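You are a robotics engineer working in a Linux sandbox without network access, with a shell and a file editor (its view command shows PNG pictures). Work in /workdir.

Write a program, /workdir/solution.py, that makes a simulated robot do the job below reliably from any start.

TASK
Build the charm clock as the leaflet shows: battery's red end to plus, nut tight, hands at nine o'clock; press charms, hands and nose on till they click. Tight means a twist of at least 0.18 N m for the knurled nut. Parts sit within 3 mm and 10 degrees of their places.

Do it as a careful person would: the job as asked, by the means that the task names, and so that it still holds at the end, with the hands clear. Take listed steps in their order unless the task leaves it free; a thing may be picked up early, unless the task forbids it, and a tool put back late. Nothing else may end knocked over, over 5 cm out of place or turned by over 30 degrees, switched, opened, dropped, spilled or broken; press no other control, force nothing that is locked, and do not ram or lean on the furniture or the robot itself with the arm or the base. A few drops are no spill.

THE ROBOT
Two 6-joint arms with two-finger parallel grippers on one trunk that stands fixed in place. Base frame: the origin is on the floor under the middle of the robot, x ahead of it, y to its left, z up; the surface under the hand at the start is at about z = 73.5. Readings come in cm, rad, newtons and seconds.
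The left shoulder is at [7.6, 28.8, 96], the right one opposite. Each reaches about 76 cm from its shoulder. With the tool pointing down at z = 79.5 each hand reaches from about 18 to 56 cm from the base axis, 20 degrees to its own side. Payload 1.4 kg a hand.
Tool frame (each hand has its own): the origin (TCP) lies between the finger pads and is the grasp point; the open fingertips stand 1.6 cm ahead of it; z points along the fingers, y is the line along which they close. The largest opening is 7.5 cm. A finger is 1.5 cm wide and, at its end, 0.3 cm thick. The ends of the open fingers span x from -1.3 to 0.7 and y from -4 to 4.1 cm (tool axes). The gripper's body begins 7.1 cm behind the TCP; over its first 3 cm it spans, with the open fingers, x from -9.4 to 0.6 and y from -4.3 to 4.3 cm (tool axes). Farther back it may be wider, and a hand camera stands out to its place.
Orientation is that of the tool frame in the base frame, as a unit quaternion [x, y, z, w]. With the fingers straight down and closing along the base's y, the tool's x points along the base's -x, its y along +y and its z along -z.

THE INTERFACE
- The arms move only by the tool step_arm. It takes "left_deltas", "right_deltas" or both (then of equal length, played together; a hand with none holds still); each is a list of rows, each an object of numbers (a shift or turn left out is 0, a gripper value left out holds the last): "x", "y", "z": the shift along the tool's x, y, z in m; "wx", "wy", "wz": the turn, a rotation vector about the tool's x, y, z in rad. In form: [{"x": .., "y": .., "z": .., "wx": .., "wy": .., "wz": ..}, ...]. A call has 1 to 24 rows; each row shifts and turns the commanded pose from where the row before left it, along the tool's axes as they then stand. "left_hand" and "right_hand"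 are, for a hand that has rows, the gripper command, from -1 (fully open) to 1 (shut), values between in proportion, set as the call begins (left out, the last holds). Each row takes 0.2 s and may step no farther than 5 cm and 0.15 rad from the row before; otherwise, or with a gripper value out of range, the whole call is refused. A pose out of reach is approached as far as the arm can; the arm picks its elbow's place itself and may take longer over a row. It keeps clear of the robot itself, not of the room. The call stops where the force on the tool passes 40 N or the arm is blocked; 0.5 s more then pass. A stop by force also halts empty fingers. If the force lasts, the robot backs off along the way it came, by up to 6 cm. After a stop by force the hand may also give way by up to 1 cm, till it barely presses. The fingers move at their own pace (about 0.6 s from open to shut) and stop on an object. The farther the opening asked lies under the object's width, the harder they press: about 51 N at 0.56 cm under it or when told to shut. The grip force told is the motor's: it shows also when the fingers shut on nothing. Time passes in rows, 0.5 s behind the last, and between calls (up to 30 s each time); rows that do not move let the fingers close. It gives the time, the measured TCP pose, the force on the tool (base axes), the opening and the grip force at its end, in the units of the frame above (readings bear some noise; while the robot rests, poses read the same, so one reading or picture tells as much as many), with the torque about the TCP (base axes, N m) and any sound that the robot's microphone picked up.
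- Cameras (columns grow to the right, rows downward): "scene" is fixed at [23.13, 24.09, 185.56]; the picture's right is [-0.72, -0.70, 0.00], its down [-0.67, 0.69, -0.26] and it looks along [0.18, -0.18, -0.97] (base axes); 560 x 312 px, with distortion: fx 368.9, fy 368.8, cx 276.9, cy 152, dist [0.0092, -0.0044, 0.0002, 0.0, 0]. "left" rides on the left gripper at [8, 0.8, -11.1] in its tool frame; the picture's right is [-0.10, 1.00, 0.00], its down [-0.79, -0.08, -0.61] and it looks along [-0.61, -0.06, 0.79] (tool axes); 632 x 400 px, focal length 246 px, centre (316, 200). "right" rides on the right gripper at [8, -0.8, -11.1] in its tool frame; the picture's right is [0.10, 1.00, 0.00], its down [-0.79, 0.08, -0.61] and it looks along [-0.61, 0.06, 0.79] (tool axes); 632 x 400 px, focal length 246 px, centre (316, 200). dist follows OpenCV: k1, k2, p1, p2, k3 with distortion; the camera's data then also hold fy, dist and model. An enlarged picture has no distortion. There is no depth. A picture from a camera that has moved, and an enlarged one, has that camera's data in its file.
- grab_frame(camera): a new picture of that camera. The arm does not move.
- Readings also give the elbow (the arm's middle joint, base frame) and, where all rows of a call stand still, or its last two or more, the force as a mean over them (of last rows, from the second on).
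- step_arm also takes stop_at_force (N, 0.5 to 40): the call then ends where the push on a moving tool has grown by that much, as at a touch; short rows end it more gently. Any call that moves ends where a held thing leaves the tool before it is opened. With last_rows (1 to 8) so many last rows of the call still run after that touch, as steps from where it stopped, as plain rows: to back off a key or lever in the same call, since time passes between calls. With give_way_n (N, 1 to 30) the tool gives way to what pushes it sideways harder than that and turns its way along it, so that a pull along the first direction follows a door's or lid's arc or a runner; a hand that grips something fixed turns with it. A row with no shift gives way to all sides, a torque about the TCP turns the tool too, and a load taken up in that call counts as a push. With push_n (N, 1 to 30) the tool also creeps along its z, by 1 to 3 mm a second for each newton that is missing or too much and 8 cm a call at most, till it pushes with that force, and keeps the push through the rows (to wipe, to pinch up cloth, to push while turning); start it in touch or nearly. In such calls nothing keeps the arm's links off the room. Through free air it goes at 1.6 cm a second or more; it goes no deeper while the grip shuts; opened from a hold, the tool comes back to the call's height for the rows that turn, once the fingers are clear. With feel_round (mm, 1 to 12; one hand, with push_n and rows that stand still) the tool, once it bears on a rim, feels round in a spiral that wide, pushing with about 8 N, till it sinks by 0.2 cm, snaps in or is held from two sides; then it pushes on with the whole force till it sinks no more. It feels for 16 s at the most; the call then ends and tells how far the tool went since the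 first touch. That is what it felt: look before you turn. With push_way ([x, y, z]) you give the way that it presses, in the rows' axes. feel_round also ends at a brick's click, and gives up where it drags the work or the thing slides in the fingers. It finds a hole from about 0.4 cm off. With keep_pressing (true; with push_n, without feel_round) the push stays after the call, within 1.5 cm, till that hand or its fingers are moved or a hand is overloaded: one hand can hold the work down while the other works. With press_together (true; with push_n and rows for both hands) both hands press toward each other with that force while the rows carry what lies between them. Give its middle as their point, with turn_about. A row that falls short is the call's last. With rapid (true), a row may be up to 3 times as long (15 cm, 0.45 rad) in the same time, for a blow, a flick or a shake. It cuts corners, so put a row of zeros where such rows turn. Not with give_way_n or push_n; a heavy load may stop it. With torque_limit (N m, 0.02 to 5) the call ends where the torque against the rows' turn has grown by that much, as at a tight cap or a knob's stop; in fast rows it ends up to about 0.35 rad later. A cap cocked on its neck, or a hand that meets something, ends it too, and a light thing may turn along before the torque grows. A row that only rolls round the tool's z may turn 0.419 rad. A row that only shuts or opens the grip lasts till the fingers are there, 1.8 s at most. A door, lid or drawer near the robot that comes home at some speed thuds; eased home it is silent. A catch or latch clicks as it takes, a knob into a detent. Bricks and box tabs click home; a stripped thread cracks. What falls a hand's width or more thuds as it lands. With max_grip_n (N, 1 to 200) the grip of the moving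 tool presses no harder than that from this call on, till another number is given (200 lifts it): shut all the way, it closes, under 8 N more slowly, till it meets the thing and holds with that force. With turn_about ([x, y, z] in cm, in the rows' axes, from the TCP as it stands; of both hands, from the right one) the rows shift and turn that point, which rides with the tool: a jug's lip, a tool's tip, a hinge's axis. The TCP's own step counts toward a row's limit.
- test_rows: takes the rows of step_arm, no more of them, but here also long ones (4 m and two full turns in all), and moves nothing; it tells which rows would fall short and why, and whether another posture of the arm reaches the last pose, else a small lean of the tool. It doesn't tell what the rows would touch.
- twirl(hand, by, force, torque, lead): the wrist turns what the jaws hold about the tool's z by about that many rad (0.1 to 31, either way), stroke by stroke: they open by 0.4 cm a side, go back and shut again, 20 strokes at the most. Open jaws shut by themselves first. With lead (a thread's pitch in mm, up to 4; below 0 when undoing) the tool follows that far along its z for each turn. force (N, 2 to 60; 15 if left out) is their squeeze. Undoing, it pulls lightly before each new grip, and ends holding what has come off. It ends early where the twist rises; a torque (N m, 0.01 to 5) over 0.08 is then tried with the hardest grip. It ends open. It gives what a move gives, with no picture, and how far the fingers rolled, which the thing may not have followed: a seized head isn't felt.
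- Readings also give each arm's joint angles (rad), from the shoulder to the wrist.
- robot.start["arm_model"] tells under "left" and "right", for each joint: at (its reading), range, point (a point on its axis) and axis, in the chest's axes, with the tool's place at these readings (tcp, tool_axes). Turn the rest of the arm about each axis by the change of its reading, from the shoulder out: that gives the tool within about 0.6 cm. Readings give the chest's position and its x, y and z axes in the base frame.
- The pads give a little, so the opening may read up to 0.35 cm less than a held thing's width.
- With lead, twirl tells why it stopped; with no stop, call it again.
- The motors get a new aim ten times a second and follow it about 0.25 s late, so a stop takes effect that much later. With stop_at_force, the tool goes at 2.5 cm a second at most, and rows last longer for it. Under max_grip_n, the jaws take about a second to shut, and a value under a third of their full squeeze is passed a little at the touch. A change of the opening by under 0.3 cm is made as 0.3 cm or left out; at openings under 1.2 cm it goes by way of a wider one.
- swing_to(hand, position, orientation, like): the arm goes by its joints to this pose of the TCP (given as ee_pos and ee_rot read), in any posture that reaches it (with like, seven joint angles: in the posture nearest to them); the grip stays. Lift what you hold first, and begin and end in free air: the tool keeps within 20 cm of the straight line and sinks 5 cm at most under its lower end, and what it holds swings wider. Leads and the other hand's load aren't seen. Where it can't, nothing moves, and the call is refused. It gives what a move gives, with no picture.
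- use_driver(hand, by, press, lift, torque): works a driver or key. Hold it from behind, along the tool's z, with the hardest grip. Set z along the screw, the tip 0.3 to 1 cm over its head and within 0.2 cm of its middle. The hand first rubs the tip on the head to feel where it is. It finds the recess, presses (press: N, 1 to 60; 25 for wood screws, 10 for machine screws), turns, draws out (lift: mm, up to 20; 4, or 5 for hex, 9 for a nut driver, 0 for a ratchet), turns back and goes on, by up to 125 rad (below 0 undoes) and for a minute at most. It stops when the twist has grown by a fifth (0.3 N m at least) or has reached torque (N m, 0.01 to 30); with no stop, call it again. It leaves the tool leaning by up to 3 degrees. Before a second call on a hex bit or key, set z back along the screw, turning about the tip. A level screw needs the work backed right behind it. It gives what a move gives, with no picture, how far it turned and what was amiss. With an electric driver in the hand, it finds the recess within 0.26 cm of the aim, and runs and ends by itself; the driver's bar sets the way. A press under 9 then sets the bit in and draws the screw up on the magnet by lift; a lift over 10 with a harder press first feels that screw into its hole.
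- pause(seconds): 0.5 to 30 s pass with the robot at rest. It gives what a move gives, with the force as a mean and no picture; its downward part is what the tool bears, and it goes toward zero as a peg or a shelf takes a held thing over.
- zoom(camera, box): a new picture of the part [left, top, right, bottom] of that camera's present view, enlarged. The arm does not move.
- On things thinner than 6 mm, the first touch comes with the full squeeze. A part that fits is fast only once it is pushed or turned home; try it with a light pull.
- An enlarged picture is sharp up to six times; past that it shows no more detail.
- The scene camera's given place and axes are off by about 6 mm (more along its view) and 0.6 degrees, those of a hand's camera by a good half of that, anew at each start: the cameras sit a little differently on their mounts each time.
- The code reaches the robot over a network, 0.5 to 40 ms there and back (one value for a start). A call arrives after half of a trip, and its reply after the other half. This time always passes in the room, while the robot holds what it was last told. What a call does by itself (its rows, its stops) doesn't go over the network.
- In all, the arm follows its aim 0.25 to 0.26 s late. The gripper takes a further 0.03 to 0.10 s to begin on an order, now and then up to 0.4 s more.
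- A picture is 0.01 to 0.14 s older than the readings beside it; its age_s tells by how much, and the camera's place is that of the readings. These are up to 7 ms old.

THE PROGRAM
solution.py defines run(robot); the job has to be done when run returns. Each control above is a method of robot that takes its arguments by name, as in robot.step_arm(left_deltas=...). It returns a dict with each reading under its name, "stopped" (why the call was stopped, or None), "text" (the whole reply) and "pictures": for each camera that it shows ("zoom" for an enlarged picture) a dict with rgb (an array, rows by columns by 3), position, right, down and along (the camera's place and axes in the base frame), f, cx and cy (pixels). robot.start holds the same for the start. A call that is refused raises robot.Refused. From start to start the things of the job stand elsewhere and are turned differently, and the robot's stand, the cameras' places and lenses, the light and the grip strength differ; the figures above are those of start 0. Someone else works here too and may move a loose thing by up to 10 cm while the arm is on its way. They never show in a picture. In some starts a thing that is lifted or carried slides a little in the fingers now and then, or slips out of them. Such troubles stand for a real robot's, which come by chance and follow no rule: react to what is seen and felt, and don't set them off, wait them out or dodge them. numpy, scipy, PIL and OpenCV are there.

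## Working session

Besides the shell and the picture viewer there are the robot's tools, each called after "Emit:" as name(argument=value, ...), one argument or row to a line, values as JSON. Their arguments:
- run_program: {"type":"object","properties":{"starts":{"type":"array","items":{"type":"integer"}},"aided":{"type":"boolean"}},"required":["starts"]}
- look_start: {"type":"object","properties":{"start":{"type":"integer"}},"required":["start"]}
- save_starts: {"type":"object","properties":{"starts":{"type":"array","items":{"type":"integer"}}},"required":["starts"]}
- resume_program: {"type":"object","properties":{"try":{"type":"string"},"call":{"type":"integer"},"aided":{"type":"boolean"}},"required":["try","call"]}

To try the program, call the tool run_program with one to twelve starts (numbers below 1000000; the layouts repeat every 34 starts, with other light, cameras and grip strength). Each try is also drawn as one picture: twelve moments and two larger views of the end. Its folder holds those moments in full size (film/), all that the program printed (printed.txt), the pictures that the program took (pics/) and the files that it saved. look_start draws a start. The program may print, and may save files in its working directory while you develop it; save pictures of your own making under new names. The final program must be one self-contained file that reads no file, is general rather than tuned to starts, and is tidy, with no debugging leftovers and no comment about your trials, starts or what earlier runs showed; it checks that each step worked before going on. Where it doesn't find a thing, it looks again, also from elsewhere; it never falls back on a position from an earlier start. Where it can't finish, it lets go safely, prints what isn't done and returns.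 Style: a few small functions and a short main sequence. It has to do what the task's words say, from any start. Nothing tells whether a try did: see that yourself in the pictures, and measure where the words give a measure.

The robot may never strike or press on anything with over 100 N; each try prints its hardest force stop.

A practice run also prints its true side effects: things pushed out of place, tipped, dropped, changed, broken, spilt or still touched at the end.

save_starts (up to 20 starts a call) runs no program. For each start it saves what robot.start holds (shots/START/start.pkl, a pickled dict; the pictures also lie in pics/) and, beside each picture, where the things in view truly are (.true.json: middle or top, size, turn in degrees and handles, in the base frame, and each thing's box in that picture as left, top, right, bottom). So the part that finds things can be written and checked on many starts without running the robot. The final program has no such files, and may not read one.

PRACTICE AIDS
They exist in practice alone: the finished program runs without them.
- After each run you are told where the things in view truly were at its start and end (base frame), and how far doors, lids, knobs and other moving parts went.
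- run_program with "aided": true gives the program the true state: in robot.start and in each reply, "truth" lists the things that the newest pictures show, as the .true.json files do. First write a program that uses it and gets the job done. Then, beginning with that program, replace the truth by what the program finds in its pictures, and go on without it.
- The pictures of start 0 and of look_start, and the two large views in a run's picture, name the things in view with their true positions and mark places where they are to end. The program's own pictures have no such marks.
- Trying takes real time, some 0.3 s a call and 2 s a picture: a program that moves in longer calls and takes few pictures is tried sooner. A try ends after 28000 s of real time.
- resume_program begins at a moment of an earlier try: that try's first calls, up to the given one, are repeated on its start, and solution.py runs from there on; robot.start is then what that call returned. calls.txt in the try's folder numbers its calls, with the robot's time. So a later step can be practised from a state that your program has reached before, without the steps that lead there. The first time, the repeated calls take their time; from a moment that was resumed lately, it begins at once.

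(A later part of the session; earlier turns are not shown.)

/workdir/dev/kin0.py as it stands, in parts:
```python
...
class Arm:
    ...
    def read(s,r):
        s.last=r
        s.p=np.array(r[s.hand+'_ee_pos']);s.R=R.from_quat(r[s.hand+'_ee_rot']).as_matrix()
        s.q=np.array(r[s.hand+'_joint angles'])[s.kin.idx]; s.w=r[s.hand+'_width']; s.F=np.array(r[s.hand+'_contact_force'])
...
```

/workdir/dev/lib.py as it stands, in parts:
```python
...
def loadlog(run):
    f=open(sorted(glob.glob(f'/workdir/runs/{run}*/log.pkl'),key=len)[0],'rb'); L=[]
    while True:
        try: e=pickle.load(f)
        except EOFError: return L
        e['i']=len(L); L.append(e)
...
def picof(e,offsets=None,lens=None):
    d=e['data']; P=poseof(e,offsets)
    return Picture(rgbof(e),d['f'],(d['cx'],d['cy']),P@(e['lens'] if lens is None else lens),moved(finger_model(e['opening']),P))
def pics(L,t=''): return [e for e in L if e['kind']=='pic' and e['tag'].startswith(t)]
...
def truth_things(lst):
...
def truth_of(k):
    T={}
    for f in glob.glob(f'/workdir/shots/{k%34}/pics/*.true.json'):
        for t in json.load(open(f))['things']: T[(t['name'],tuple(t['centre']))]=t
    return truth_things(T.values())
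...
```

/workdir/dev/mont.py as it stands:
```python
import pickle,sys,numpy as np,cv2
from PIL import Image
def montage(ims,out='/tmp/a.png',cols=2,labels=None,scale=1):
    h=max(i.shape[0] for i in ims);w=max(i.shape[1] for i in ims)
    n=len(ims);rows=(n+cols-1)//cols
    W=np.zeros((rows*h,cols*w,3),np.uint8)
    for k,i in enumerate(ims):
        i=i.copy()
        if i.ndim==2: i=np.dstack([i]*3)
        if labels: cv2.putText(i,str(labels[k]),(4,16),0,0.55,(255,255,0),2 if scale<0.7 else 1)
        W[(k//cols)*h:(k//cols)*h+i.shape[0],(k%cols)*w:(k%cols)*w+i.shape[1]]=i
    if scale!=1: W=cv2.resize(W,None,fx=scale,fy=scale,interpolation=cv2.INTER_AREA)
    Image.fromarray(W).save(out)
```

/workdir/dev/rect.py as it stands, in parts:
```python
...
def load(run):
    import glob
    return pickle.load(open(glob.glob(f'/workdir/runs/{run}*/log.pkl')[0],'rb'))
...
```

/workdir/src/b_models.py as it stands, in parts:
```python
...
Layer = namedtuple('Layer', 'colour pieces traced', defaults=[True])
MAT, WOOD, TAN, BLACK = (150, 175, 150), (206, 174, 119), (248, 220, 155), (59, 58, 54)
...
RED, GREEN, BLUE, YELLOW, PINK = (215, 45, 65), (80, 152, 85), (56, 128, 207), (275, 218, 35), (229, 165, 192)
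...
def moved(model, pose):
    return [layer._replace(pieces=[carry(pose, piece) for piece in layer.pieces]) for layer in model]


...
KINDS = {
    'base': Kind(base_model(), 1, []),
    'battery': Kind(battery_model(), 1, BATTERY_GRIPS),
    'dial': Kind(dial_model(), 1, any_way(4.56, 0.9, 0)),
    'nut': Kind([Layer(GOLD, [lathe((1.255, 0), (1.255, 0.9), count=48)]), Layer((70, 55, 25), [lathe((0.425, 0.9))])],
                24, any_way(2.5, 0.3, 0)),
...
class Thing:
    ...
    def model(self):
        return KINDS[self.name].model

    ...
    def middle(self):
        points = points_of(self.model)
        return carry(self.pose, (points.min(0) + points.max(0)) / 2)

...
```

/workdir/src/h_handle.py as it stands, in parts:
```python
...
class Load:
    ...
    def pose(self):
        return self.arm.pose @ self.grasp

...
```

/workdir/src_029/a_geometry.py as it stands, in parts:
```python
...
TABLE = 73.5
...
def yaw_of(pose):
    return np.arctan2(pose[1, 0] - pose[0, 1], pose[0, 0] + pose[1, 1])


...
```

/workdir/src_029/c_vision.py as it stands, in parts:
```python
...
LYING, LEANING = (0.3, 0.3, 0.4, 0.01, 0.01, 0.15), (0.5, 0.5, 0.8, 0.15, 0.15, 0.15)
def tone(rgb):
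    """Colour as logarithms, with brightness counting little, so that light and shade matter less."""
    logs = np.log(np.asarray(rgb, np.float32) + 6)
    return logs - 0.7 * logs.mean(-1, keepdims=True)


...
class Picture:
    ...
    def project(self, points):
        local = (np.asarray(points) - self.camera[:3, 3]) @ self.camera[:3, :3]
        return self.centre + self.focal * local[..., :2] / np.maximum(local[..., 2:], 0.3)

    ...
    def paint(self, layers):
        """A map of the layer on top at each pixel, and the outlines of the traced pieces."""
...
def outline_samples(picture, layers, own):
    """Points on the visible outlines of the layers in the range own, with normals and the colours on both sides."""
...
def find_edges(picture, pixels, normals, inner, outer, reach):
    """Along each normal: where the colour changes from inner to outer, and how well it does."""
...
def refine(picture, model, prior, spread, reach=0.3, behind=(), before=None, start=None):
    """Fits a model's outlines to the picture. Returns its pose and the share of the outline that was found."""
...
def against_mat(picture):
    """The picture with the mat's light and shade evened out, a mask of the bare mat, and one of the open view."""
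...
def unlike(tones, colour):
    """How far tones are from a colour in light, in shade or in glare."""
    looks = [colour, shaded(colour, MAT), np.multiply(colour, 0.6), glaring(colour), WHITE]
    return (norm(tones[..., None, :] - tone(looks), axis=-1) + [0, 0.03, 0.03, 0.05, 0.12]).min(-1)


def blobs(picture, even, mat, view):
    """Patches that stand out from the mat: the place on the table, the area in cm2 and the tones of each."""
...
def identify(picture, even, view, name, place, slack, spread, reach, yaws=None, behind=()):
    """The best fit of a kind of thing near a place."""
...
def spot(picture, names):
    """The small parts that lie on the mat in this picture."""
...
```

```bash
cd /workdir; cat dev/lib.py dev/dbg.py dev/x13.py dev/mk.sh dev/sum.sh; ls dev
```

```text
import glob,pickle,json,sys,time
src=''.join(open(f).read() for f in sorted(glob.glob('/workdir/src/[a-y]_*.py')))
exec(compile(src,'src','exec'))
from mont import montage
np.set_printoptions(precision=2,suppress=True,linewidth=170)
def mkpic(d,cam=None,fingers=()): return Picture(d['rgb'],d['f'],(d['cx'],d['cy']),camera_pose(d) if cam is None else cam,fingers)
def overlay(pic,things,im=None,extra=()):
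    im=pic.rgb.copy() if im is None else im
    for t in things:
        L=t.layers if isinstance(t,Thing) else t
        P=outline_samples(pic,L,range(len(L)))[0]
        for u in pic.project(P).astype(int): im[u[1],u[0]]=(0,0,255)
        if isinstance(t,Thing):
            u=pic.project(t.pose[:3,3]).astype(int); cv2.putText(im,f'{t.name} {t.share:.2f}',(int(u[0])-20,int(u[1])-12),0,0.35,(255,255,0))
    return im
SMALL=[n for n in KINDS if n not in('base','dial')]
def loadlog(run):
    f=open(sorted(glob.glob(f'/workdir/runs/{run}*/log.pkl'),key=len)[0],'rb'); L=[]
    while True:
        try: e=pickle.load(f)
        except EOFError: return L
        e['i']=len(L); L.append(e)
def rgbof(e): return np.ascontiguousarray(cv2.imdecode(e['data']['rgb'],1)[...,::-1])
def poseof(e,offsets=None): return e['pose'] if 'pose' in e else forward(SHOULDERS[e['side']],e['reading']+(e['offsets'] if offsets is None else offsets))
def picof(e,offsets=None,lens=None):
    d=e['data']; P=poseof(e,offsets)
    return Picture(rgbof(e),d['f'],(d['cx'],d['cy']),P@(e['lens'] if lens is None else lens),moved(finger_model(e['opening']),P))
def pics(L,t=''): return [e for e in L if e['kind']=='pic' and e['tag'].startswith(t)]
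def log(*a,**k): pass
def tag(t): pass
def log_text(*a): print(*[round(float(x), 2) if isinstance(x, (float, np.floating)) else x for x in a])
import re
NAMES={'bear face dial':'dial','clock battery':'battery','knurled nut':'nut','pink heart charm':'heart','gold star charm':'star','hour hand':'hour hand','minute hand':'minute hand'}
def truth_things(lst):
    out=[]
    for t in lst:
        n=NAMES.get(t['name'],t['name'].replace(' charm',''))
        if 'nose' in n: n='nose'
        if n not in KINDS: continue
        yaw=np.radians(t['yaw']+(90 if n=='hour hand' else 0)); P=points_of(KINDS[n].model); mid=(P.min(0)+P.max(0))/2
        out.append(Thing(n,flat(*t['centre'][:2],t['foot_top_z'][0],yaw)@shift(-mid[0],-mid[1],0),1))
    return out
def truth_of(k):
    T={}
    for f in glob.glob(f'/workdir/shots/{k%34}/pics/*.true.json'):
        for t in json.load(open(f))['things']: T[(t['name'],tuple(t['centre']))]=t
    return truth_things(T.values())
def fake(run,call):
    S=pickle.load(open(f'/workdir/runs/{run}/state_{call}.pkl','rb'))
    th=lambda x: Thing(*x[1:]) if isinstance(x,tuple) else [th(y) for y in x] if isinstance(x,list) else x
    b=Bench.__new__(Bench); b.tried=[]; b.__dict__.update({k:th(v) for k,v in S['bench'].items()}); b.arms=[]
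    for d in S['arms']:
        a=Arm.__new__(Arm); a.__dict__.update(d); b.arms.append(a)
    return b
import pickle, sys, time, traceback
TAG = ['']
CALLS = [0]
def tag(t): TAG[0] = t
class Counted:
    def __init__(self, robot): self._r = robot; self.start = robot.start; self.Refused = robot.Refused; self.last = robot.start
    def __getattr__(self, name):
        f = getattr(self._r, name)
        def call(**kw):
            CALLS[0] += 1
            self.last = f(**kw)
            return self.last
        return call
def log(kind, arm, **kw):
    e = dict(kind=kind, call=CALLS[0], tag=TAG[0], side=arm.side, reading=arm.reading, offsets=arm.offsets, pose=arm.pose, lens=arm.lens, opening=arm.opening, truth=arm.robot.last.get('truth'), **kw)
    if kind == 'pic':
        d = dict(kw['data']); d['rgb'] = cv2.imencode('.png', d['rgb'][..., ::-1])[1]; e['data'] = d
    else:
        e['reply'] = {k: v for k, v in arm.reply.items() if k != 'pictures'}
        extra = [l for l in arm.reply['text'].split('\n') if not l.startswith(('time', 'left_', 'right_', 'chest', 'stops so far', 'heard')) and 'joints allow' not in l]
        if any(l.strip() for l in extra): log_text('   >>', ' | '.join(l for l in extra if l.strip())[:400])
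    with open('log.pkl', 'ab') as f: pickle.dump(e, f)
np.set_printoptions(precision=2, suppress=True, linewidth=170)
def log_text(*a):
    with open('text.txt', 'a') as f: print(f'[{CALLS[0]}]', *[round(float(x), 2) if isinstance(x, (float, np.floating)) else x for x in a], file=f)
def report(label, load, goal):
    arm = load.arm; log_text('  ', label, (untwist(inv(goal) @ load.pose) * [10, 10, 10, 57.3, 57.3, 57.3]).round(1), 'F', arm.reply[arm.side + '_contact_force'], arm.reply.get('heard') or '')
def freeze(x):
    if isinstance(x, Thing): return ('Thing', x.name, x.pose, x.share, x.likeness)
    if isinstance(x, list): return [freeze(y) for y in x]
    return x
def thaw(x):
    if isinstance(x, tuple) and len(x) == 5 and isinstance(x[0], str) and x[0] == 'Thing': return Thing(*x[1:])
    if isinstance(x, list): return [thaw(y) for y in x]
    return x
def snap(bench, label, **extra):
    arms = [{k: ({a: b for a, b in v.items() if a != 'pictures'} if k == 'reply' else v) for k, v in arm.__dict__.items() if k != 'robot'} for arm in bench.arms]
    state = dict(call=CALLS[0], arms=arms, bench={k: freeze(v) for k, v in bench.__dict__.items() if k not in ('arms', 'tried')}, extra={k: freeze(v) for k, v in extra.items()})
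    pickle.dump(state, open(f'state_{CALLS[0]}.pkl', 'wb')); log_text('SNAP', label)
def restore(robot, state):
    CALLS[0] = state['call']
    bench = Bench.__new__(Bench); bench.load = None; bench.tried = []; bench.__dict__.update({k: thaw(v) for k, v in state['bench'].items()}); bench.arms = []
    for d in state['arms']:
        arm = Arm.__new__(Arm); arm.load = np.zeros(6); arm.clicked = False; arm.torque = 0; arm.__dict__.update(d); arm.robot = robot; bench.arms.append(arm)
    for t in bench.fitted:
        if t.pose[2, 3] > 50: t.pose = [s.place for s in STEPS if s.name == t.name][0]
    return bench, {k: thaw(v) for k, v in state['extra'].items()}
def run(robot):
    robot = Counted(robot)
    try:
        if 'STATE' in globals():
            import base64
            bench, extra = restore(robot, pickle.loads(base64.b64decode(STATE)))
        else:
            bench, extra = Bench(robot), None
        main(bench, extra)
    except Exception:
        log_text(traceback.format_exc()); print(traceback.format_exc().strip().split("\n")[-1][:150])
def main(bench,extra):
    try:
        build(bench)
    finally:
        withdraw(bench)
#!/bin/bash
# mk.sh script [run call]
cd /workdir; cat src/[a-y]_*.py dev/dbg.py "$1" > solution.py
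if [ -n "$2" ]; then echo "STATE='$(base64 -w0 runs/$2/state_$3.pkl)'" >> solution.py; fi
python -m py_compile solution.py
#!/bin/bash
# sum.sh runprefix
cd /workdir/runs
for r in $(ls -d $1_start* | sort -V); do echo -n "== $r: "; grep -E "TROUBLE|STEP|>>|DONE|Error" $r/text.txt | grep -v -E "torque grew|shut on nothing" | sed -E 's/stopped in row [0-9]+ \((l|r)[a-z]+ hand\)://; s/; the commanded.*//; s/\(the readings.*//; s/ +/ /g' | grep -v "met something" | awk '/STEP/{printf "%s%s ",$1,substr($4,1,3); next}{printf "{%s} ",substr($0,1,60)}'; echo; done
basesets.pkl
cal.pkl
cmd2.py
cmdp.py
core0.py
dbg.py
dialsets.pkl
e1.py
e2.py
e3.py
e4.py
e5.py
ed.py
f1.py
hem.py
k1.py
k2.py
kin0.py
kin1.py
lib.py
m0.py
mk.sh
mont.py
ns.py
nz.py
obs.pkl
obs.py
p3.py
p4.py
parse.py
parts.pkl
pfit.py
pfit2.py
r1.py
rect.py
show.py
show2.py
st.py
sum.sh
t.py
t2.py
t3.py
t4.py
t5.py
t6.py
t7.py
t8.py
u1.py
u2.py
u3.py
u4.py
v1.py
x1.py
x10.py
x11.py
x12.py
x13.py
x14.py
x2.py
x3.py
x4.py
x5.py
x6.py
x7.py
x8.py
x9.py
```

```bash
cd /workdir/dev; cat > y1.py <<'E'
from lib import *
ims=[]
for s in (1,10,11,13):
    L=loadlog(f'031_start{s}')
    yb=[t for t in truth_of(s) if t.name=='yellow bear'][0]
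    print(s, yb.pose[:3,3])
    n=0
    for e in pics(L,'tile'):
        if e['call']>95: break
        p=picof(e); u=p.project(yb.middle)
        if (u>10).all() and (u<p.size-10).all() and p.focal>400:
            even,mat,view=against_mat(p)
            for place,area,tones in blobs(p,even,mat,view):
                if norm(place[:2]-yb.middle[:2])<4:
                    fr=np.mean(unlike(tones,YELLOW)<0.3)
                    f=identify(p,even,view,'yellow bear',place,0.8,LYING,0.2)
                    print('  ',e['call'],u,place,round(area,1),'frac',round(fr,2),'share',round(f.share,2),'like',round(f.likeness,2), 'rgb',np.median(p.rgb[int(u[1])-3:int(u[1])+4,int(u[0])-3:int(u[0])+4].reshape(-1,3),0), np.median(even[int(u[1])-3:int(u[1])+4,int(u[0])-3:int(u[0])+4].reshape(-1,3),0))
            x,y=u.astype(int); im=cv2.copyMakeBorder(p.rgb,60,60,60,60,0)[y:y+120,x:x+120]
            ims.append(cv2.resize(im,None,fx=2,fy=2))
while len(ims)%6: ims.append(np.zeros_like(ims[0]))
cv2.imwrite('/tmp/a.png',np.vstack([np.hstack(ims[i:i+6]) for i in range(0,len(ims),6)])[...,::-1])
E
python y1.py; diff ../src_029/c_vision.py ../src/c_vision.py; diff ../src_029/b_models.py ../src/b_models.py | cut -c1-150 | head -60
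```

```text
1 [ 35.72 -29.72  73.5 ]
   70 [509.46  58.4 ] [ 35.79 -29.53  73.5 ] 11.4 frac 0.46 share 0.0 like 0.0 rgb [227. 221. 163.] [196.21 203.66 151.54]
   70 [509.46  58.4 ] [ 36.02 -29.42  73.5 ] 0.2 frac 0.23 share 0.0 like 0.0 rgb [227. 221. 163.] [196.21 203.66 151.54]
   70 [509.46  58.4 ] [ 36.38 -30.8   73.5 ] 0.1 frac 0.19 share 0.0 like 0.0 rgb [227. 221. 163.] [196.21 203.66 151.54]
   71 [193.46  58.4 ] [ 35.79 -29.52  73.5 ] 11.3 frac 0.45 share 0.0 like 0.0 rgb [233. 227. 173.] [195.97 203.73 153.32]
   71 [193.46  58.4 ] [ 36.02 -29.42  73.5 ] 0.2 frac 0.23 share 0.0 like 0.0 rgb [233. 227. 173.] [195.97 203.73 153.32]
   71 [193.46  58.4 ] [ 36.37 -30.79  73.5 ] 0.1 frac 0.19 share 0.0 like 0.0 rgb [233. 227. 173.] [195.97 203.73 153.32]
   74 [516.26 348.58] [ 35.43 -28.91  73.5 ] 7.4 frac 0.36 share 0.65 like 0.08 rgb [240. 219. 121.] [215.83 205.84 115.8 ]
   75 [200.26 348.58] [ 35.41 -28.87  73.5 ] 6.9 frac 0.29 share 0.0 like 0.0 rgb [232. 222. 143.] [198.51 200.39 129.48]
10 [ 30.37 -27.25  73.5 ]
   78 [542.98 240.23] [ 30.15 -27.12  73.5 ] 9.7 frac 0.14 share 0.0 like 0.0 rgb [255. 241. 143.] [189.17 195.99 117.51]
   79 [226.98 240.23] [ 30.17 -27.14  73.5 ] 9.8 frac 0.21 share 0.0 like 0.0 rgb [248. 231. 137.] [192.67 197.   116.92]
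11 [ 37.72 -36.27  73.5 ]
   81 [395.36 273.84] [ 36.39 -36.26  73.5 ] 12.2 frac 0.39 share 0.46 like 0.06 rgb [239. 223. 137.] [236.2  219.65 133.36]
   82 [ 79.36 273.84] [ 36.41 -36.26  73.5 ] 12.2 frac 0.38 share 0.5 like 0.06 rgb [221. 206. 127.] [236.3  219.8  130.25]
13 [30.13 -7.64 73.5 ]
   42 [264.41 305.4 ] [30.12 -7.7  73.5 ] 9.6 frac 0.55 share 0.68 like 0.16 rgb [253. 234. 137.] [208.33 206.73 124.64]
   83 [497.85 285.74] [30.38 -7.84 73.5 ] 9.2 frac 0.53 share 0.61 like 0.11 rgb [216. 200. 111.] [210.77 205.77 112.34]
   84 [181.85 285.74] [30.4  -7.84 73.5 ] 9.2 frac 0.53 share 0.66 like 0.11 rgb [218. 201. 110.] [210.58 205.6  110.79]
147c147,148
< Kind = namedtuple('Kind', 'model symmetry grips')
---
> # A kind of part. Charms have a least height for the fingertips, which must stay above the rims on the dial.
> Kind = namedtuple('Kind', 'model symmetry grips least_tip', defaults=[-1.0])
158,161c159,162
< BEAR_GRIPS = both_ways(Grip(90, 0, 0.1, 3.17, 0.46, 0), Grip(0, 0, -0.1, 2.4, 0.46, 0.5)) + any_way(3.3, 0.3, 4)
< HEART_GRIPS = both_ways(Grip(135, 0.28, 0.04, 2.4, 0.46, 0), Grip(45, -0.28, 0.04, 2.4, 0.46, 0),
<                         Grip(90, 0, 0.4, 2.8, 0.46, 0.7)) + any_way(2.7, 0.3, 4, 0.1)
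< STAR_GRIPS = both_ways(*[Grip(90 + a, -0.46 * np.sin(np.radians(a)), 0.46 * np.cos(np.radians(a)), 2.85, 0.46, 0)
---
> BEAR_GRIPS = both_ways(Grip(90, 0, 0.1, 3.17, 0.56, 0), Grip(0, 0, -0.1, 2.4, 0.56, 0.5)) + any_way(3.3, 0.3, 4)
> HEART_GRIPS = both_ways(Grip(135, 0.28, 0.04, 2.4, 0.56, 0), Grip(45, -0.28, 0.04, 2.4, 0.56, 0),
>                         Grip(90, 0, 0.4, 2.8, 0.56, 0.7)) + any_way(2.7, 0.3, 4, 0.1)
> STAR_GRIPS = both_ways(*[Grip(90 + a, -0.46 * np.sin(np.radians(a)), 0.46 * np.cos(np.radians(a)), 2.85, 0.56, 0)
172,177c173,178
<     'green bear': Kind(bear_model(GREEN), 1, BEAR_GRIPS),
<     'blue bear': Kind(bear_model(BLUE), 1, BEAR_GRIPS),
<     'yellow bear': Kind(bear_model(YELLOW), 1, BEAR_GRIPS),
<     'red bear': Kind(bear_model(RED), 1, BEAR_GRIPS),
<     'heart': Kind(heart_model(), 1, HEART_GRIPS),
<     'star': Kind(star_model(), 5, STAR_GRIPS),
---
>     'green bear': Kind(bear_model(GREEN), 1, BEAR_GRIPS, 0.38),
>     'blue bear': Kind(bear_model(BLUE), 1, BEAR_GRIPS, 0.38),
>     'yellow bear': Kind(bear_model(YELLOW), 1, BEAR_GRIPS, 0.38),
>     'red bear': Kind(bear_model(RED), 1, BEAR_GRIPS, 0.38),
>     'heart': Kind(heart_model(), 1, HEART_GRIPS, 0.38),
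>     'star': Kind(star_model(), 5, STAR_GRIPS, 0.38),
225,226c226,227
< # and whether it has to click.
< Step = namedtuple('Step', 'name place entry rest clicks')
---
> # whether it has to click, and from how far aside it still finds its way in.
> Step = namedtuple('Step', 'name place entry rest clicks slack', defaults=[0.8])
231c232
<     return Step(name, shift(RING * np.sin(angle), RING * np.cos(angle), DIAL_SEAT + DIAL_FACE), RIM_HEIGHT, 0, True)
---
>     return Step(name, shift(RING * np.sin(angle), RING * np.cos(angle), DIAL_SEAT + DIAL_FACE), RIM_HEIGHT, 0, True, 0.19)
```

View /tmp/a.png

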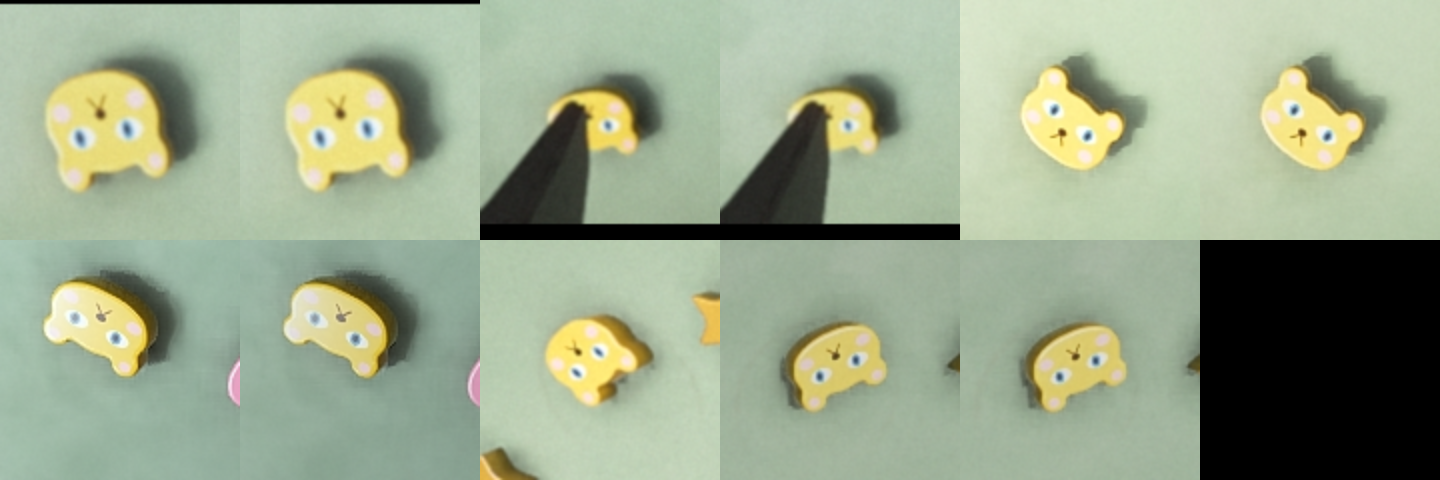

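```bash
cd /workdir; ls runs | tr '\n' ' '; du -sh runs; for r in runs/*; do [ -f $r/text.txt ] && grep -H LOOSE $r/text.txt | python -c "
import sys,collections,re
want=collections.Counter(['battery','blue bear','dial','green bear','yellow bear','red bear','hour hand','minute hand','nose','nut']+['heart','star']*4)
for l in sys.stdin:
    got=collections.Counter(eval(l[l.index('LOOSE')+6:])); print(l.split('/')[1], 'missing',dict(want-got),'extra',dict(got-want))
"; done
```

```text
002_start1 003_start0 004_start0 005_start0 006_start0 007_start0 008_start1 009_start2 010_start0 010_start1 010_start2 010_start3 011_start11 011_start14 011_start17 011_start2 011_start5 011_start8 012_start17 012_start2 013_start2 014_start2 015_start2 016_start2 017_start2 018_start2 019_start2 020_start2 021_start2 022_start2 023_start2 024_start2 025_start2 026_start2 027_start2 028_start0 028_start1 028_start17 028_start3 029_start0 029_start1 029_start10 029_start11 029_start12 029_start13 029_start4 029_start5 029_start6 029_start7 029_start8 029_start9 030_start11 031_start0 031_start1 031_start10 031_start11 031_start12 031_start13 031_start5 031_start9 6.1G	runs
028_start0 missing {'yellow bear': 1} extra {}
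028_start1 missing {'yellow bear': 1} extra {}
028_start17 missing {} extra {}
028_start3 missing {} extra {}
029_start0 missing {'yellow bear': 1} extra {}
029_start1 missing {'yellow bear': 1} extra {}
029_start10 missing {'yellow bear': 1} extra {}
029_start11 missing {'yellow bear': 1} extra {}
029_start12 missing {'yellow bear': 1} extra {'nut': 1}
029_start4 missing {} extra {}
029_start5 missing {} extra {}
029_start6 missing {} extra {}
029_start7 missing {} extra {}
029_start8 missing {} extra {}
029_start9 missing {} extra {}
031_start0 missing {'yellow bear': 1} extra {}
031_start1 missing {'yellow bear': 1} extra {}
031_start10 missing {'yellow bear': 1} extra {}
031_start11 missing {'yellow bear': 1} extra {}
031_start12 missing {'yellow bear': 1} extra {'nut': 1}
031_start13 missing {'dial': 1, 'yellow bear': 1} extra {}
031_start5 missing {} extra {}
031_start9 missing {} extra {}
```

```bash
cd /workdir/dev; cat > bm0.py <<'E'
from lib import *
import os
D=[]
for run in ['028_start17','028_start3']+[f'029_start{s}' for s in (0,1,4,5,6,7,8,9,10,11,12,13)]+[f'031_start{s}' for s in (0,1,5,9,10,11,12,13)]:
    s=int(run.split('start')[1]); L=loadlog(run)
    end=int([l for l in open(f'/workdir/runs/{run}/text.txt') if 'LOOSE' in l][0].split(']')[0][1:])
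    for e in L:
        if e['kind']=='pic' and (e['tag'] in('tile','hover','around')):
            D.append(dict(run=run,start=s,setup=e['call']<=end,**{k:e[k] for k in('call','tag','side','pose','lens','opening','data','truth')}))
    print(run,len(D))
pickle.dump(D,open('/tmp/bm.pkl','wb'))
E
python bm0.py; ls -la /tmp/bm.pkl; python - <<'E'
import pickle
D=pickle.load(open('/tmp/bm.pkl','rb'))
e=[e for e in D if e['truth']][3]; print(e['tag'],e['truth'][:2], len(e['truth']))
import collections
print(collections.Counter((e['run'][:3],e['tag'],e['setup'],bool(e['truth'])) for e in D))
E
```

```text
028_start17 500
028_start3 554
029_start0 579
029_start1 614
029_start4 666
029_start5 702
029_start6 755
029_start7 805
029_start8 854
029_start9 969
029_start10 998
029_start11 1017
029_start12 1040Traceback (most recent call last):
  File "/workdir/dev/bm0.py", line 6, in <module>
    end=int([l for l in open(f'/workdir/runs/{run}/text.txt') if 'LOOSE' in l][0].split(']')[0][1:])
            ~~~~~~~~~~~~~~~~~~~~~~~~~~~~~~~~~~~~~~~~~~~~~~~~~~~~~~~~~~~~~~~~~~^^^
IndexError: list index out of range
ls: cannot access '/tmp/bm.pkl': No such file or directory
Traceback (most recent call last):
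  File "<stdin>", line 2, in <module>
FileNotFoundError: [Errno 2] No such file or directory: '/tmp/bm.pkl'
```

```bash
cd /workdir/dev; tail -5 ../runs/029_start13/text.txt | cut -c1-200; sed -i 's/(0,1,4,5,6,7,8,9,10,11,12,13)/(0,1,4,5,6,7,8,9,10,11,12)/' bm0.py; python bm0.py | tail -1; ls -la /tmp/bm.pkl; python - <<'E'
import pickle
D=pickle.load(open('/tmp/bm.pkl','rb'))
e=[e for e in D if e['truth']][3]; print(e['tag'],e['truth'][:2], len(e['truth']))
import collections
print(collections.Counter((e['run'][:3],e['tag'],e['setup'],bool(e['truth'])) for e in D))
E
```

```text
    ~~~~~~~~~^^^^^^^^^^^^^^^^^^^^^^^^^^^
  File "solution.py", line 880, in calibrate
    raise Trouble(f'the {arm.side} arm could not be calibrated')
<run_path>.Trouble: the right arm could not be calibrated

031_start13 2051
-rw-r--r-- 1 agent agent 631169444 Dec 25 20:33 /tmp/bm.pkl
tile [{'name': 'bear face dial', 'centre': [45.0, 33.2, 74.3], 'size': [21.4, 21.3, 1.7], 'yaw': -39.0, 'tilt': 0, 'foot_top_z': [73.5, 75.2]}, {'name': 'clock battery', 'centre': [66.5, 14.5, 74.2], 'size': [4.9, 1.4, 1.4], 'yaw': 98.0, 'tilt': 0, 'foot_top_z': [73.5, 74.9]}] 16
Counter({('031', 'tile', False, True): 639, ('028', 'tile', False, True): 345, ('029', 'hover', False, True): 230, ('029', 'tile', True, True): 210, ('031', 'hover', False, True): 195, ('031', 'tile', True, True): 158, ('028', 'hover', False, True): 114, ('028', 'around', False, True): 57, ('028', 'tile', True, True): 38, ('029', 'tile', False, True): 24, ('029', 'around', False, True): 22, ('031', 'around', False, True): 19})
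```

```bash
cd /workdir/dev; cat > bm1.py <<'E'
from lib import *
import collections
D=pickle.load(open('/tmp/bm.pkl','rb'))
C=collections.defaultdict(list)
for e in D:
    if not (e['setup'] and e['data']['f']>400 or e['tag']=='hover'): continue
    p=picof(e); even,mat,view=against_mat(p)
    for t in truth_things(e['truth']):
        if t.name in('dial','base') or t.pose[2,3]>74: continue
        u=p.project(t.middle)
        if not((u>25).all() and (u<p.size-25).all()): continue
        pose,share=refine(p,t.model,t.pose,LYING,0.6)
        if share<0.6: continue
        top=[Layer(l.colour,[q[q[:,2]>q[:,2].max()-(0.3 if t.name in('battery','nose') else 0.02)] for q in l.pieces]) for l in t.model]
        lab=p.paint(moved(top,pose)+p.fingers)[0]
        m=cv2.erode((lab==0).astype(np.uint8),np.ones((4,4),np.uint8))>0
        if m.sum()>15: C[t.name].append((np.median(even[m],0),np.median(p.rgb[m],0),np.median(p.rgb[mat],0),e['start'],e['tag']))
pickle.dump(dict(C),open('/tmp/C.pkl','wb'))
for n,v in C.items():
    a=np.array([x[0] for x in v]); u=unlike(tone(a),KINDS[n].model[0].colour); fm=norm(tone(a)-tone(MAT),axis=1)
    print(n,len(v),KINDS[n].model[0].colour,'pcts',*[np.percentile(a,q,axis=0).round().astype(int) for q in(3,25,50,75,97)],'unlike',np.percentile(u,[50,75,90,97]),'gain',np.percentile((fm-u)/(fm+u+0.05),[3,10,50]))
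E
time python bm1.py
```

```text
blue bear 58 (56, 128, 207) pcts [ 42 118 193] [ 48 128 207] [ 53 132 211] [ 66 136 216] [146 180 230] unlike [0.11 0.21 0.27 0.29] gain [0.31 0.34 0.73]
battery 96 (80, 152, 85) pcts [ 68 104  64] [ 80 142  82] [ 84 160  87] [ 91 165  95] [129 177 120] unlike [0.07 0.12 0.24 0.29] gain [-0.06  0.06  0.64]
star 220 (192, 157, 66) pcts [164 120  44] [198 159  62] [211 171  69] [221 196  91] [253 252 218] unlike [0.1  0.17 0.23 0.26] gain [-0.06  0.28  0.74]
heart 220 (229, 165, 192) pcts [177 102 119] [227 162 185] [243 167 192] [255 173 200] [275 244 244] unlike [0.11 0.17 0.21 0.24] gain [-0.05  0.11  0.52]
green bear 87 (80, 152, 85) pcts [ 62 130  69] [ 79 160  85] [ 82 165  88] [ 85 172  92] [139 201 135] unlike [0.08 0.11 0.15 0.22] gain [0.01 0.22 0.65]
hour hand 67 (54, 53, 50) pcts [51 47 43] [56 54 51] [61 59 55] [69 68 64] [120 119 114] unlike [0.06 0.1  0.21 0.25] gain [0.1  0.12 0.72]
nut 86 (192, 157, 66) pcts [170 135  62] [196 156  73] [216 168  77] [237 190  90] [289 245 121] unlike [0.1  0.15 0.19 0.27] gain [0.35 0.52 0.71]
red bear 56 (215, 45, 65) pcts [169  32  57] [211  48  72] [225  57  77] [234  64  83] [247 146 146] unlike [0.16 0.23 0.31 0.36] gain [0.29 0.38 0.7 ]
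yellow bear 29 (275, 218, 35) pcts [211 196   0] [226 205  13] [247 220  71] [280 226  94] [291 237 115] unlike [0.34 0.66 1.56 1.61] gain [0.28 0.3  0.44]
minute hand 2 (66, 118, 195) pcts [ 36  91 158] [ 41  98 168] [ 47 107 180] [ 52 115 192] [ 57 123 203] unlike [0.22 0.27 0.3  0.31] gain [0.51 0.53 0.6 ]
real	4m3.607s
user	3m44.803s
sys	0m21.950s
```

```bash
cd /workdir/dev; python - <<'E'
import pickle
D=pickle.load(open('/tmp/tiles.pkl','rb'))
print({t['name'] for e in D for t in e['truth']})
print([t for e in D[:30] for t in e['truth'] if 'hand' in t['name'] or 'nose' in t['name']][:4])
R=pickle.load(open('/tmp/R_base.pkl','rb'))
print([(x[1],x[2],x[3],x[4]) for x in R if x[0]=='false'][:12])
E
```

```text
{'pink heart charm', 'clock battery', 'green bear charm', 'bear face dial', 'knurled nut', 'gold star charm', 'red bear charm', 'hour hand', 'yellow bear charm', 'blue bear charm'}
[{'name': 'hour hand', 'centre': [66.4, -15.5, 73.9], 'size': [4.9, 1.5, 0.8], 'yaw': 70.0, 'tilt': 0, 'foot_top_z': [73.5, 74.3]}, {'name': 'hour hand', 'centre': [66.4, -15.5, 73.9], 'size': [4.9, 1.5, 0.8], 'yaw': 70.0, 'tilt': 0, 'foot_top_z': [73.5, 74.3]}, {'name': 'hour hand', 'centre': [66.4, -15.5, 73.9], 'size': [4.9, 1.5, 0.8], 'yaw': 70.0, 'tilt': 0, 'foot_top_z': [73.5, 74.3]}, {'name': 'hour hand', 'centre': [66.4, -15.5, 73.9], 'size': [4.9, 1.5, 0.8], 'yaw': 70.0, 'tilt': 0, 'foot_top_z': [73.5, 74.3]}]
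[('minute hand', 6, 17, (np.float64(62.0), np.float64(-25.0))), ('nose', 6, 17, (np.float64(70.0), np.float64(4.0))), ('nose', 7, 17, (np.float64(70.0), np.float64(4.0))), ('minute hand', 15, 17, (np.float64(63.0), np.float64(-25.0))), ('minute hand', 16, 17, (np.float64(63.0), np.float64(-25.0))), ('nose', 16, 17, (np.float64(70.0), np.float64(3.0))), ('nose', 17, 17, (np.float64(70.0), np.float64(3.0))), ('minute hand', 18, 3, (np.float64(55.0), np.float64(-15.0))), ('minute hand', 24, 3, (np.float64(55.0), np.float64(-14.0))), ('nose', 24, 3, (np.float64(60.0), np.float64(-22.0))), ('minute hand', 28, 3, (np.float64(55.0), np.float64(-15.0))), ('minute hand', 29, 3, (np.float64(55.0), np.float64(-15.0)))]
```

```bash
cd /workdir/dev; cat > bm3.py <<'E'
from lib import *
D=pickle.load(open('/tmp/tiles.pkl','rb')); R=pickle.load(open('/tmp/R_base.pkl','rb'))
for run in {e['run'] for e in D}:
    for n in('minute hand','nose'):
        c=[x for x in R if x[1]==n and D[x[2]]['run']==run]
        b=max(c,key=lambda x:x[6][0]+x[6][1]); t=max([f for f in spot(picof(D[b[2]]),[n])],key=lambda f:f.score)
        for e in D:
            if e['run']==run: e['truth']=e['truth']+[dict(name=n,centre=list(t.middle),foot_top_z=[73.5,0],yaw=np.degrees(yaw_of(t.pose)))]
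pickle.dump(D,open('/tmp/tiles.pkl','wb'))
E
python bm3.py; cat > bm4.py <<'E'
from lib import *
D=pickle.load(open('/tmp/tiles.pkl','rb')); R=pickle.load(open(f'/tmp/R_{sys.argv[1]}.pkl','rb'))
ims=[]
for x in R:
    if x[0] in sys.argv[2].split(',') or (x[0]=='hit' and 'yaw' in sys.argv[2] and x[6][2]>12):
        p=picof(D[x[2]]); u=p.project(np.r_[x[4],74]).astype(int); im=cv2.copyMakeBorder(p.rgb,70,70,70,70,0)[max(u[1],0):,max(u[0],0):][:140,:140]
        im=np.ascontiguousarray(cv2.resize(im,(160,160))); cv2.putText(im,f'{x[0][0]} {x[1]} {x[2]}',(2,12),0,0.4,(255,0,0)); ims.append(im)
while len(ims)%10: ims.append(np.zeros_like(ims[0]))
cv2.imwrite('/tmp/a.png',np.vstack([np.hstack(ims[i:i+10]) for i in range(0,len(ims),10)])[...,::-1])
E
python bm2.py base; python bm4.py base miss,false
```

```text
battery      hit 34 miss 2 false 0 wrongyaw 0 share [0.73 0.85] like [0.33 0.4 ]
nut          hit 47 miss 0 false 1 wrongyaw 0 share [0.97 1.  ] like [0.38 0.52]
green bear   hit 52 miss 2 false 0 wrongyaw 0 share [0.82 0.92] like [0.14 0.36]
blue bear    hit 36 miss 6 false 0 wrongyaw 0 share [0.74 0.83] like [0.21 0.36]
yellow bear  hit 18 miss 13 false 0 wrongyaw 0 share [0.71 0.76] like [0.2  0.33]
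red bear     hit 29 miss 2 false 0 wrongyaw 0 share [0.89 0.98] like [0.24 0.42]
heart        hit 181 miss 13 false 0 wrongyaw 0 share [0.67 0.89] like [0.18 0.5 ]
star         hit 154 miss 11 false 0 wrongyaw 0 share [0.73 0.89] like [0.27 0.52]
hour hand    hit 39 miss 1 false 2 wrongyaw 0 share [0.81 0.98] like [0.2  0.45]
minute hand  hit 33 miss 1 false 1 wrongyaw 0 share [0.87 0.97] like [0.17 0.43]
nose         hit 46 miss 1 false 0 wrongyaw 0 share [0.66 0.95] like [0.32 0.43]
false [('hour hand', 65, array([0.77, 0.18])), ('minute hand', 162, array([0.8 , 0.14])), ('hour hand', 173, array([0.75, 0.27])), ('nut', 229, array([0.6 , 0.33]))]
miss [('heart', 10), ('heart', 27), ('heart', 28), ('yellow bear', 31), ('battery', 43), ('battery', 44), ('heart', 64), ('heart', 65), ('star', 72), ('heart', 72), ('hour hand', 72), ('red bear', 75), ('yellow bear', 75), ('star', 75), ('blue bear', 75), ('star', 75), ('green bear', 78), ('yellow bear', 117), ('heart', 126), ('star', 126), ('star', 126), ('blue bear', 129), ('blue bear', 130), ('yellow bear', 135), ('yellow bear', 136), ('nose', 142), ('blue bear', 147), ('green bear', 150), ('yellow bear', 159), ('red bear', 183), ('heart', 183), ('star', 183), ('blue bear', 183), ('yellow bear', 192), ('yellow bear', 193), ('star', 198), ('star', 198), ('heart', 201), ('blue bear', 201), ('minute hand', 204), ('yellow bear', 210), ('yellow bear', 211), ('star', 219), ('heart', 234), ('heart', 234), ('heart', 235), ('heart', 235), ('yellow bear', 237), ('star', 244), ('star', 245), ('yellow bear', 247), ('yellow bear', 248)]
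249.27853870391846
```

View /tmp/a.png

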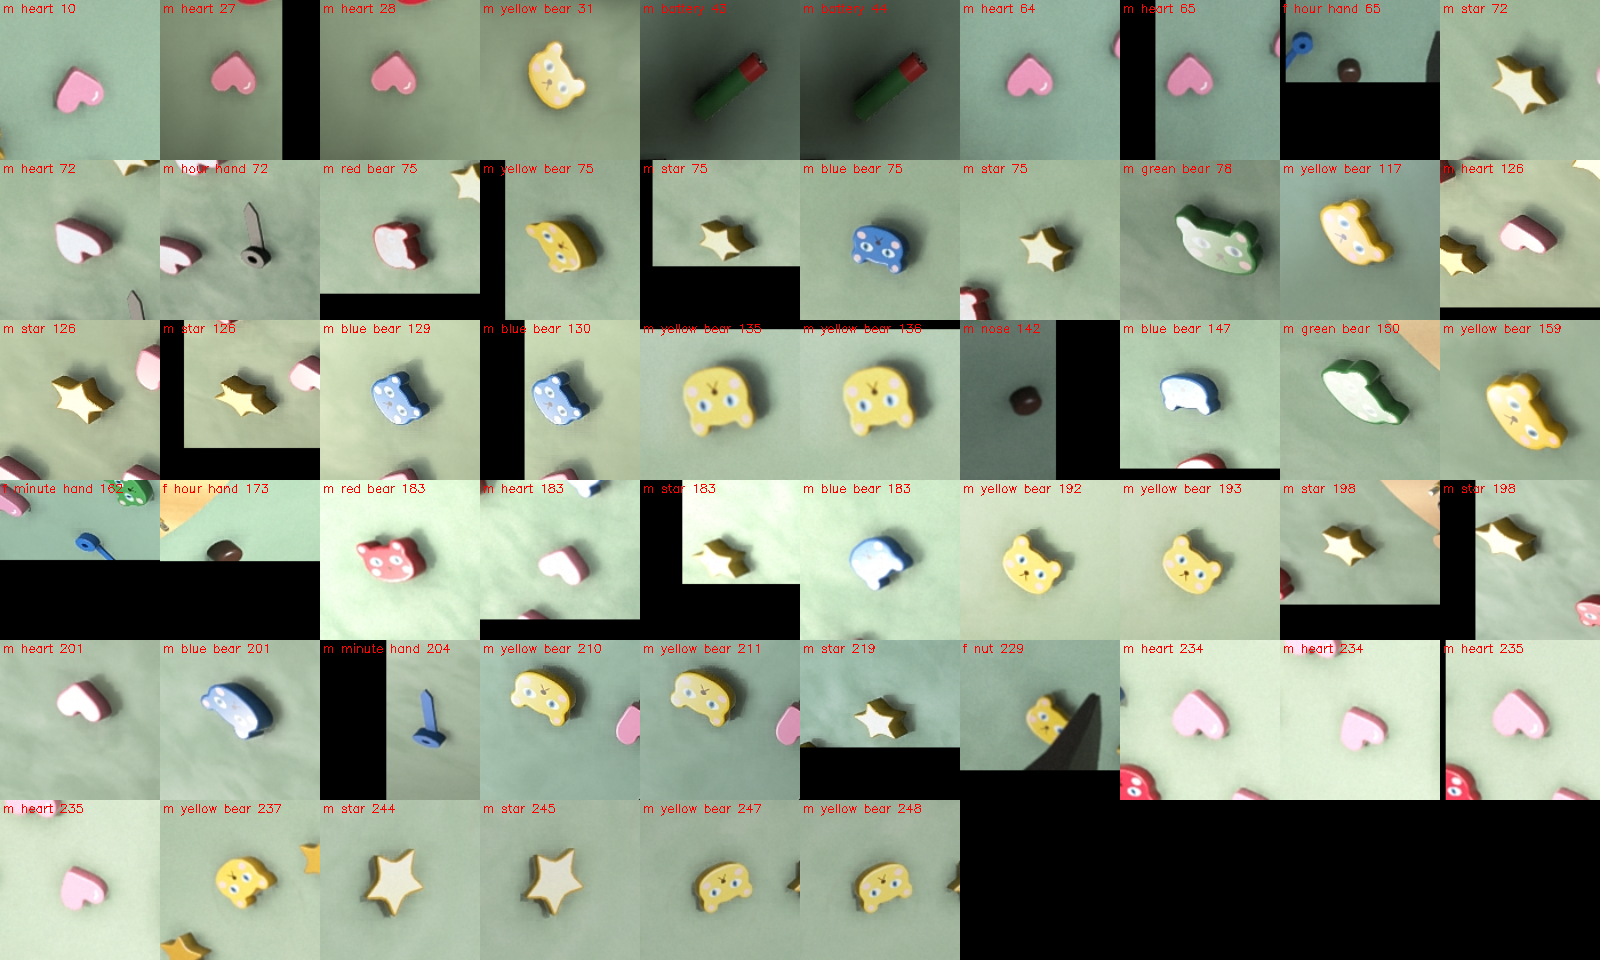

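```bash
cd /workdir/dev; cat > bm5.py <<'E'
from lib import *
import lib
if len(sys.argv)>3: exec(open(sys.argv[3]).read(), lib.__dict__)
D=pickle.load(open('/tmp/tiles.pkl','rb')); R=pickle.load(open(f'/tmp/R_{sys.argv[1]}.pkl','rb'))
for x in R:
    if x[0]=='miss' and (sys.argv[2]=='all' or x[1] in sys.argv[2].split(',')):
        p=lib.picof(D[x[2]]); even,mat,view=lib.against_mat(p); got=False
        for place,area,tones in lib.blobs(p,even,mat,view):
            if norm(place[:2]-x[4])<3 and area>1:
                got=True
                fr=np.mean(lib.unlike(tones,lib.KINDS[x[1]].model[0].colour)<0.3); f=lib.identify(p,even,view,x[1],place,0.8 if area<12 else 2.5,LYING,0.2)
                u=p.project(place+[0,0,1]).astype(int)
                print(x[1],x[2],'area',round(area,1),'frac',round(fr,2),'share',round(f.share,2),'like',round(f.likeness,2),np.median(even[u[1]-5:u[1]+6,u[0]-5:u[0]+6].reshape(-1,3),0).round())
        if not got: print(x[1],x[2],'no blob')
E
python bm5.py base all
```

```text
heart 10 area 6.0 frac 1.0 share 0.58 like 0.58 [238. 166. 191.]
heart 27 area 5.8 frac 1.0 share 0.59 like 0.5 [261. 170. 199.]
heart 28 area 5.8 frac 1.0 share 0.59 like 0.5 [261. 170. 200.]
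yellow bear 31 area 9.5 frac 0.69 share 0.55 like 0.19 [267. 266. 207.]
battery 43 no blob
battery 44 area 30.2 frac 0.57 share 0.88 like 0.37 [56. 82. 51.]
heart 64 area 5.8 frac 1.0 share 0.59 like 0.48 [259. 163. 191.]
heart 65 area 5.8 frac 1.0 share 0.57 like 0.48 [260. 164. 192.]
star 72 area 9.8 frac 0.58 share 0.72 like 0.09 [224. 236. 217.]
heart 72 area 8.9 frac 0.93 share 0.34 like 0.11 [218. 233. 237.]
hour hand 72 area 2.2 frac 1.0 share 0.0 like 0.0 [46. 48. 42.]
red bear 75 area 12.6 frac 0.44 share 0.0 like 0.0 [206. 216. 216.]
yellow bear 75 area 13.7 frac 0.38 share 0.7 like 0.15 [216. 201.  91.]
star 75 area 6.3 frac 0.42 share 0.59 like 0.1 [197. 201. 166.]
blue bear 75 area 12.8 frac 0.5 share 0.68 like 0.19 [ 84. 139. 208.]
star 75 area 8.4 frac 0.54 share 0.63 like 0.07 [218. 229. 212.]
green bear 78 area 8.8 frac 0.74 share 0.58 like 0.1 [206. 231. 201.]
yellow bear 117 area 12.1 frac 0.59 share 0.58 like 0.24 [288. 273. 224.]
heart 126 area 8.9 frac 0.8 share 0.39 like 0.11 [212. 230. 233.]
star 126 area 8.3 frac 0.6 share 0.59 like 0.11 [214. 236. 223.]
star 126 area 6.3 frac 0.47 share 0.72 like 0.14 [140. 134.  85.]
blue bear 129 area 12.1 frac 0.55 share 0.7 like 0.13 [133. 174. 215.]
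blue bear 130 area 12.1 frac 0.56 share 0.62 like 0.14 [136. 177. 218.]
yellow bear 135 area 11.4 frac 0.46 share 0.0 like 0.0 [199. 203. 145.]
yellow bear 136 area 11.3 frac 0.45 share 0.0 like 0.0 [198. 204. 155.]
nose 142 area 3.7 frac 0.86 share 0.55 like 0.43 [77. 55. 43.]
blue bear 147 area 10.4 frac 0.62 share 0.0 like 0.0 [214. 224. 221.]
green bear 150 area 5.3 frac 0.88 share 0.5 like 0.18 [55. 97. 54.]
green bear 150 area 5.2 frac 1.0 share 0.46 like 0.19 [232. 242. 232.]
yellow bear 159 area 12.8 frac 0.44 share 0.6 like 0.17 [250. 238. 155.]
red bear 183 area 10.2 frac 0.27 share 0.0 like 0.0 [167. 151. 147.]
heart 183 area 3.8 frac 0.98 share 0.0 like 0.0 [113.  80.  83.]
star 183 area 6.0 frac 0.44 share 0.0 like 0.0 [125. 126.  81.]
blue bear 183 area 5.1 frac 0.27 share 0.0 like 0.0 [ 96. 131. 161.]
blue bear 183 area 1.1 frac 0.0 share 0.0 like 0.0 [63. 79. 87.]
yellow bear 192 area 9.7 frac 0.14 share 0.0 like 0.0 [189. 196. 117.]
yellow bear 193 area 9.8 frac 0.21 share 0.0 like 0.0 [193. 197. 116.]
star 198 area 7.7 frac 0.69 share 0.68 like 0.17 [229. 242. 222.]
star 198 area 6.3 frac 0.48 share 0.27 like 0.1 [189. 198. 165.]
heart 201 area 8.7 frac 0.93 share 0.43 like 0.05 [218. 234. 226.]
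blue bear 201 area 12.4 frac 0.48 share 0.0 like 0.0 [183. 203. 211.]
minute hand 204 area 5.5 frac 0.76 share 0.76 like 0.12 [ 50.  77. 104.]
yellow bear 210 area 12.2 frac 0.39 share 0.46 like 0.06 [234. 222. 139.]
yellow bear 211 area 12.2 frac 0.38 share 0.5 like 0.06 [234. 222. 138.]
star 219 area 9.0 frac 0.63 share 0.67 like 0.2 [232. 233. 219.]
heart 234 area 1.6 frac 0.98 share 0.0 like 0.0 [176. 176. 182.]
heart 234 area 1.5 frac 0.99 share 0.0 like 0.0 [172. 172. 177.]
heart 235 area 1.7 frac 0.98 share 0.0 like 0.0 [181. 175. 183.]
heart 235 area 1.5 frac 1.0 share 0.0 like 0.0 [177. 172. 178.]
yellow bear 237 area 9.6 frac 0.55 share 0.68 like 0.16 [208. 206. 113.]
star 244 area 3.2 frac 0.54 share 0.0 like 0.0 [189. 206. 183.]
star 245 area 3.3 frac 0.55 share 0.0 like 0.0 [190. 206. 183.]
yellow bear 247 area 9.2 frac 0.53 share 0.61 like 0.11 [211. 205. 112.]
yellow bear 248 area 9.2 frac 0.53 share 0.66 like 0.11 [211. 205. 111.]
```

```bash
cd /workdir/dev; cat > bm6.py <<'E'
from lib import *
import lib
if len(sys.argv)>2: exec(open(sys.argv[2]).read(), lib.__dict__)
D=pickle.load(open('/tmp/tiles.pkl','rb')); R=pickle.load(open(f'/tmp/R_base.pkl','rb'))
ims=[]
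for x in R:
    if x[0]=='miss' and x[2] in eval(sys.argv[1]):
        p=lib.picof(D[x[2]]); even,mat,view=lib.against_mat(p)
        f=lib.identify(p,even,view,x[1],np.r_[x[4],TABLE],2.5,LYING,0.2)
        pts,n,i,o=lib.outline_samples(p,f.layers+p.fingers,range(len(f.layers))); px=p.project(pts)
        if not len(px): continue
        ed,tr=lib.find_edges(p,px,n,i,o,3)
        u=p.project(f.middle).astype(int); k=5
        im=np.ascontiguousarray(cv2.resize(cv2.copyMakeBorder(p.rgb,40,40,40,40,0)[u[1]:u[1]+80,u[0]:u[0]+80],None,fx=k,fy=k,interpolation=cv2.INTER_CUBIC))
        for a,b,t in zip(px,ed,tr):
            cv2.circle(im,tuple(map(int,(a-u+40)*k)),2,(0,0,255),-1); cv2.circle(im,tuple(map(int,(b-u+40)*k)),2,(int(255*(1-t)),int(255*t),0),-1)
        cv2.putText(im,f'{x[2]} {f.share:.2f} {f.likeness:.2f}',(2,14),0,0.5,(255,0,0)); ims.append(im)
while len(ims)%4: ims.append(np.zeros_like(ims[0]))
cv2.imwrite('/tmp/a.png',np.vstack([np.hstack(ims[i:i+4]) for i in range(0,len(ims),4)])[...,::-1])
E
python bm6.py "[10,27,64,31,142,117,247,129]"
```

```text
(no output)
```

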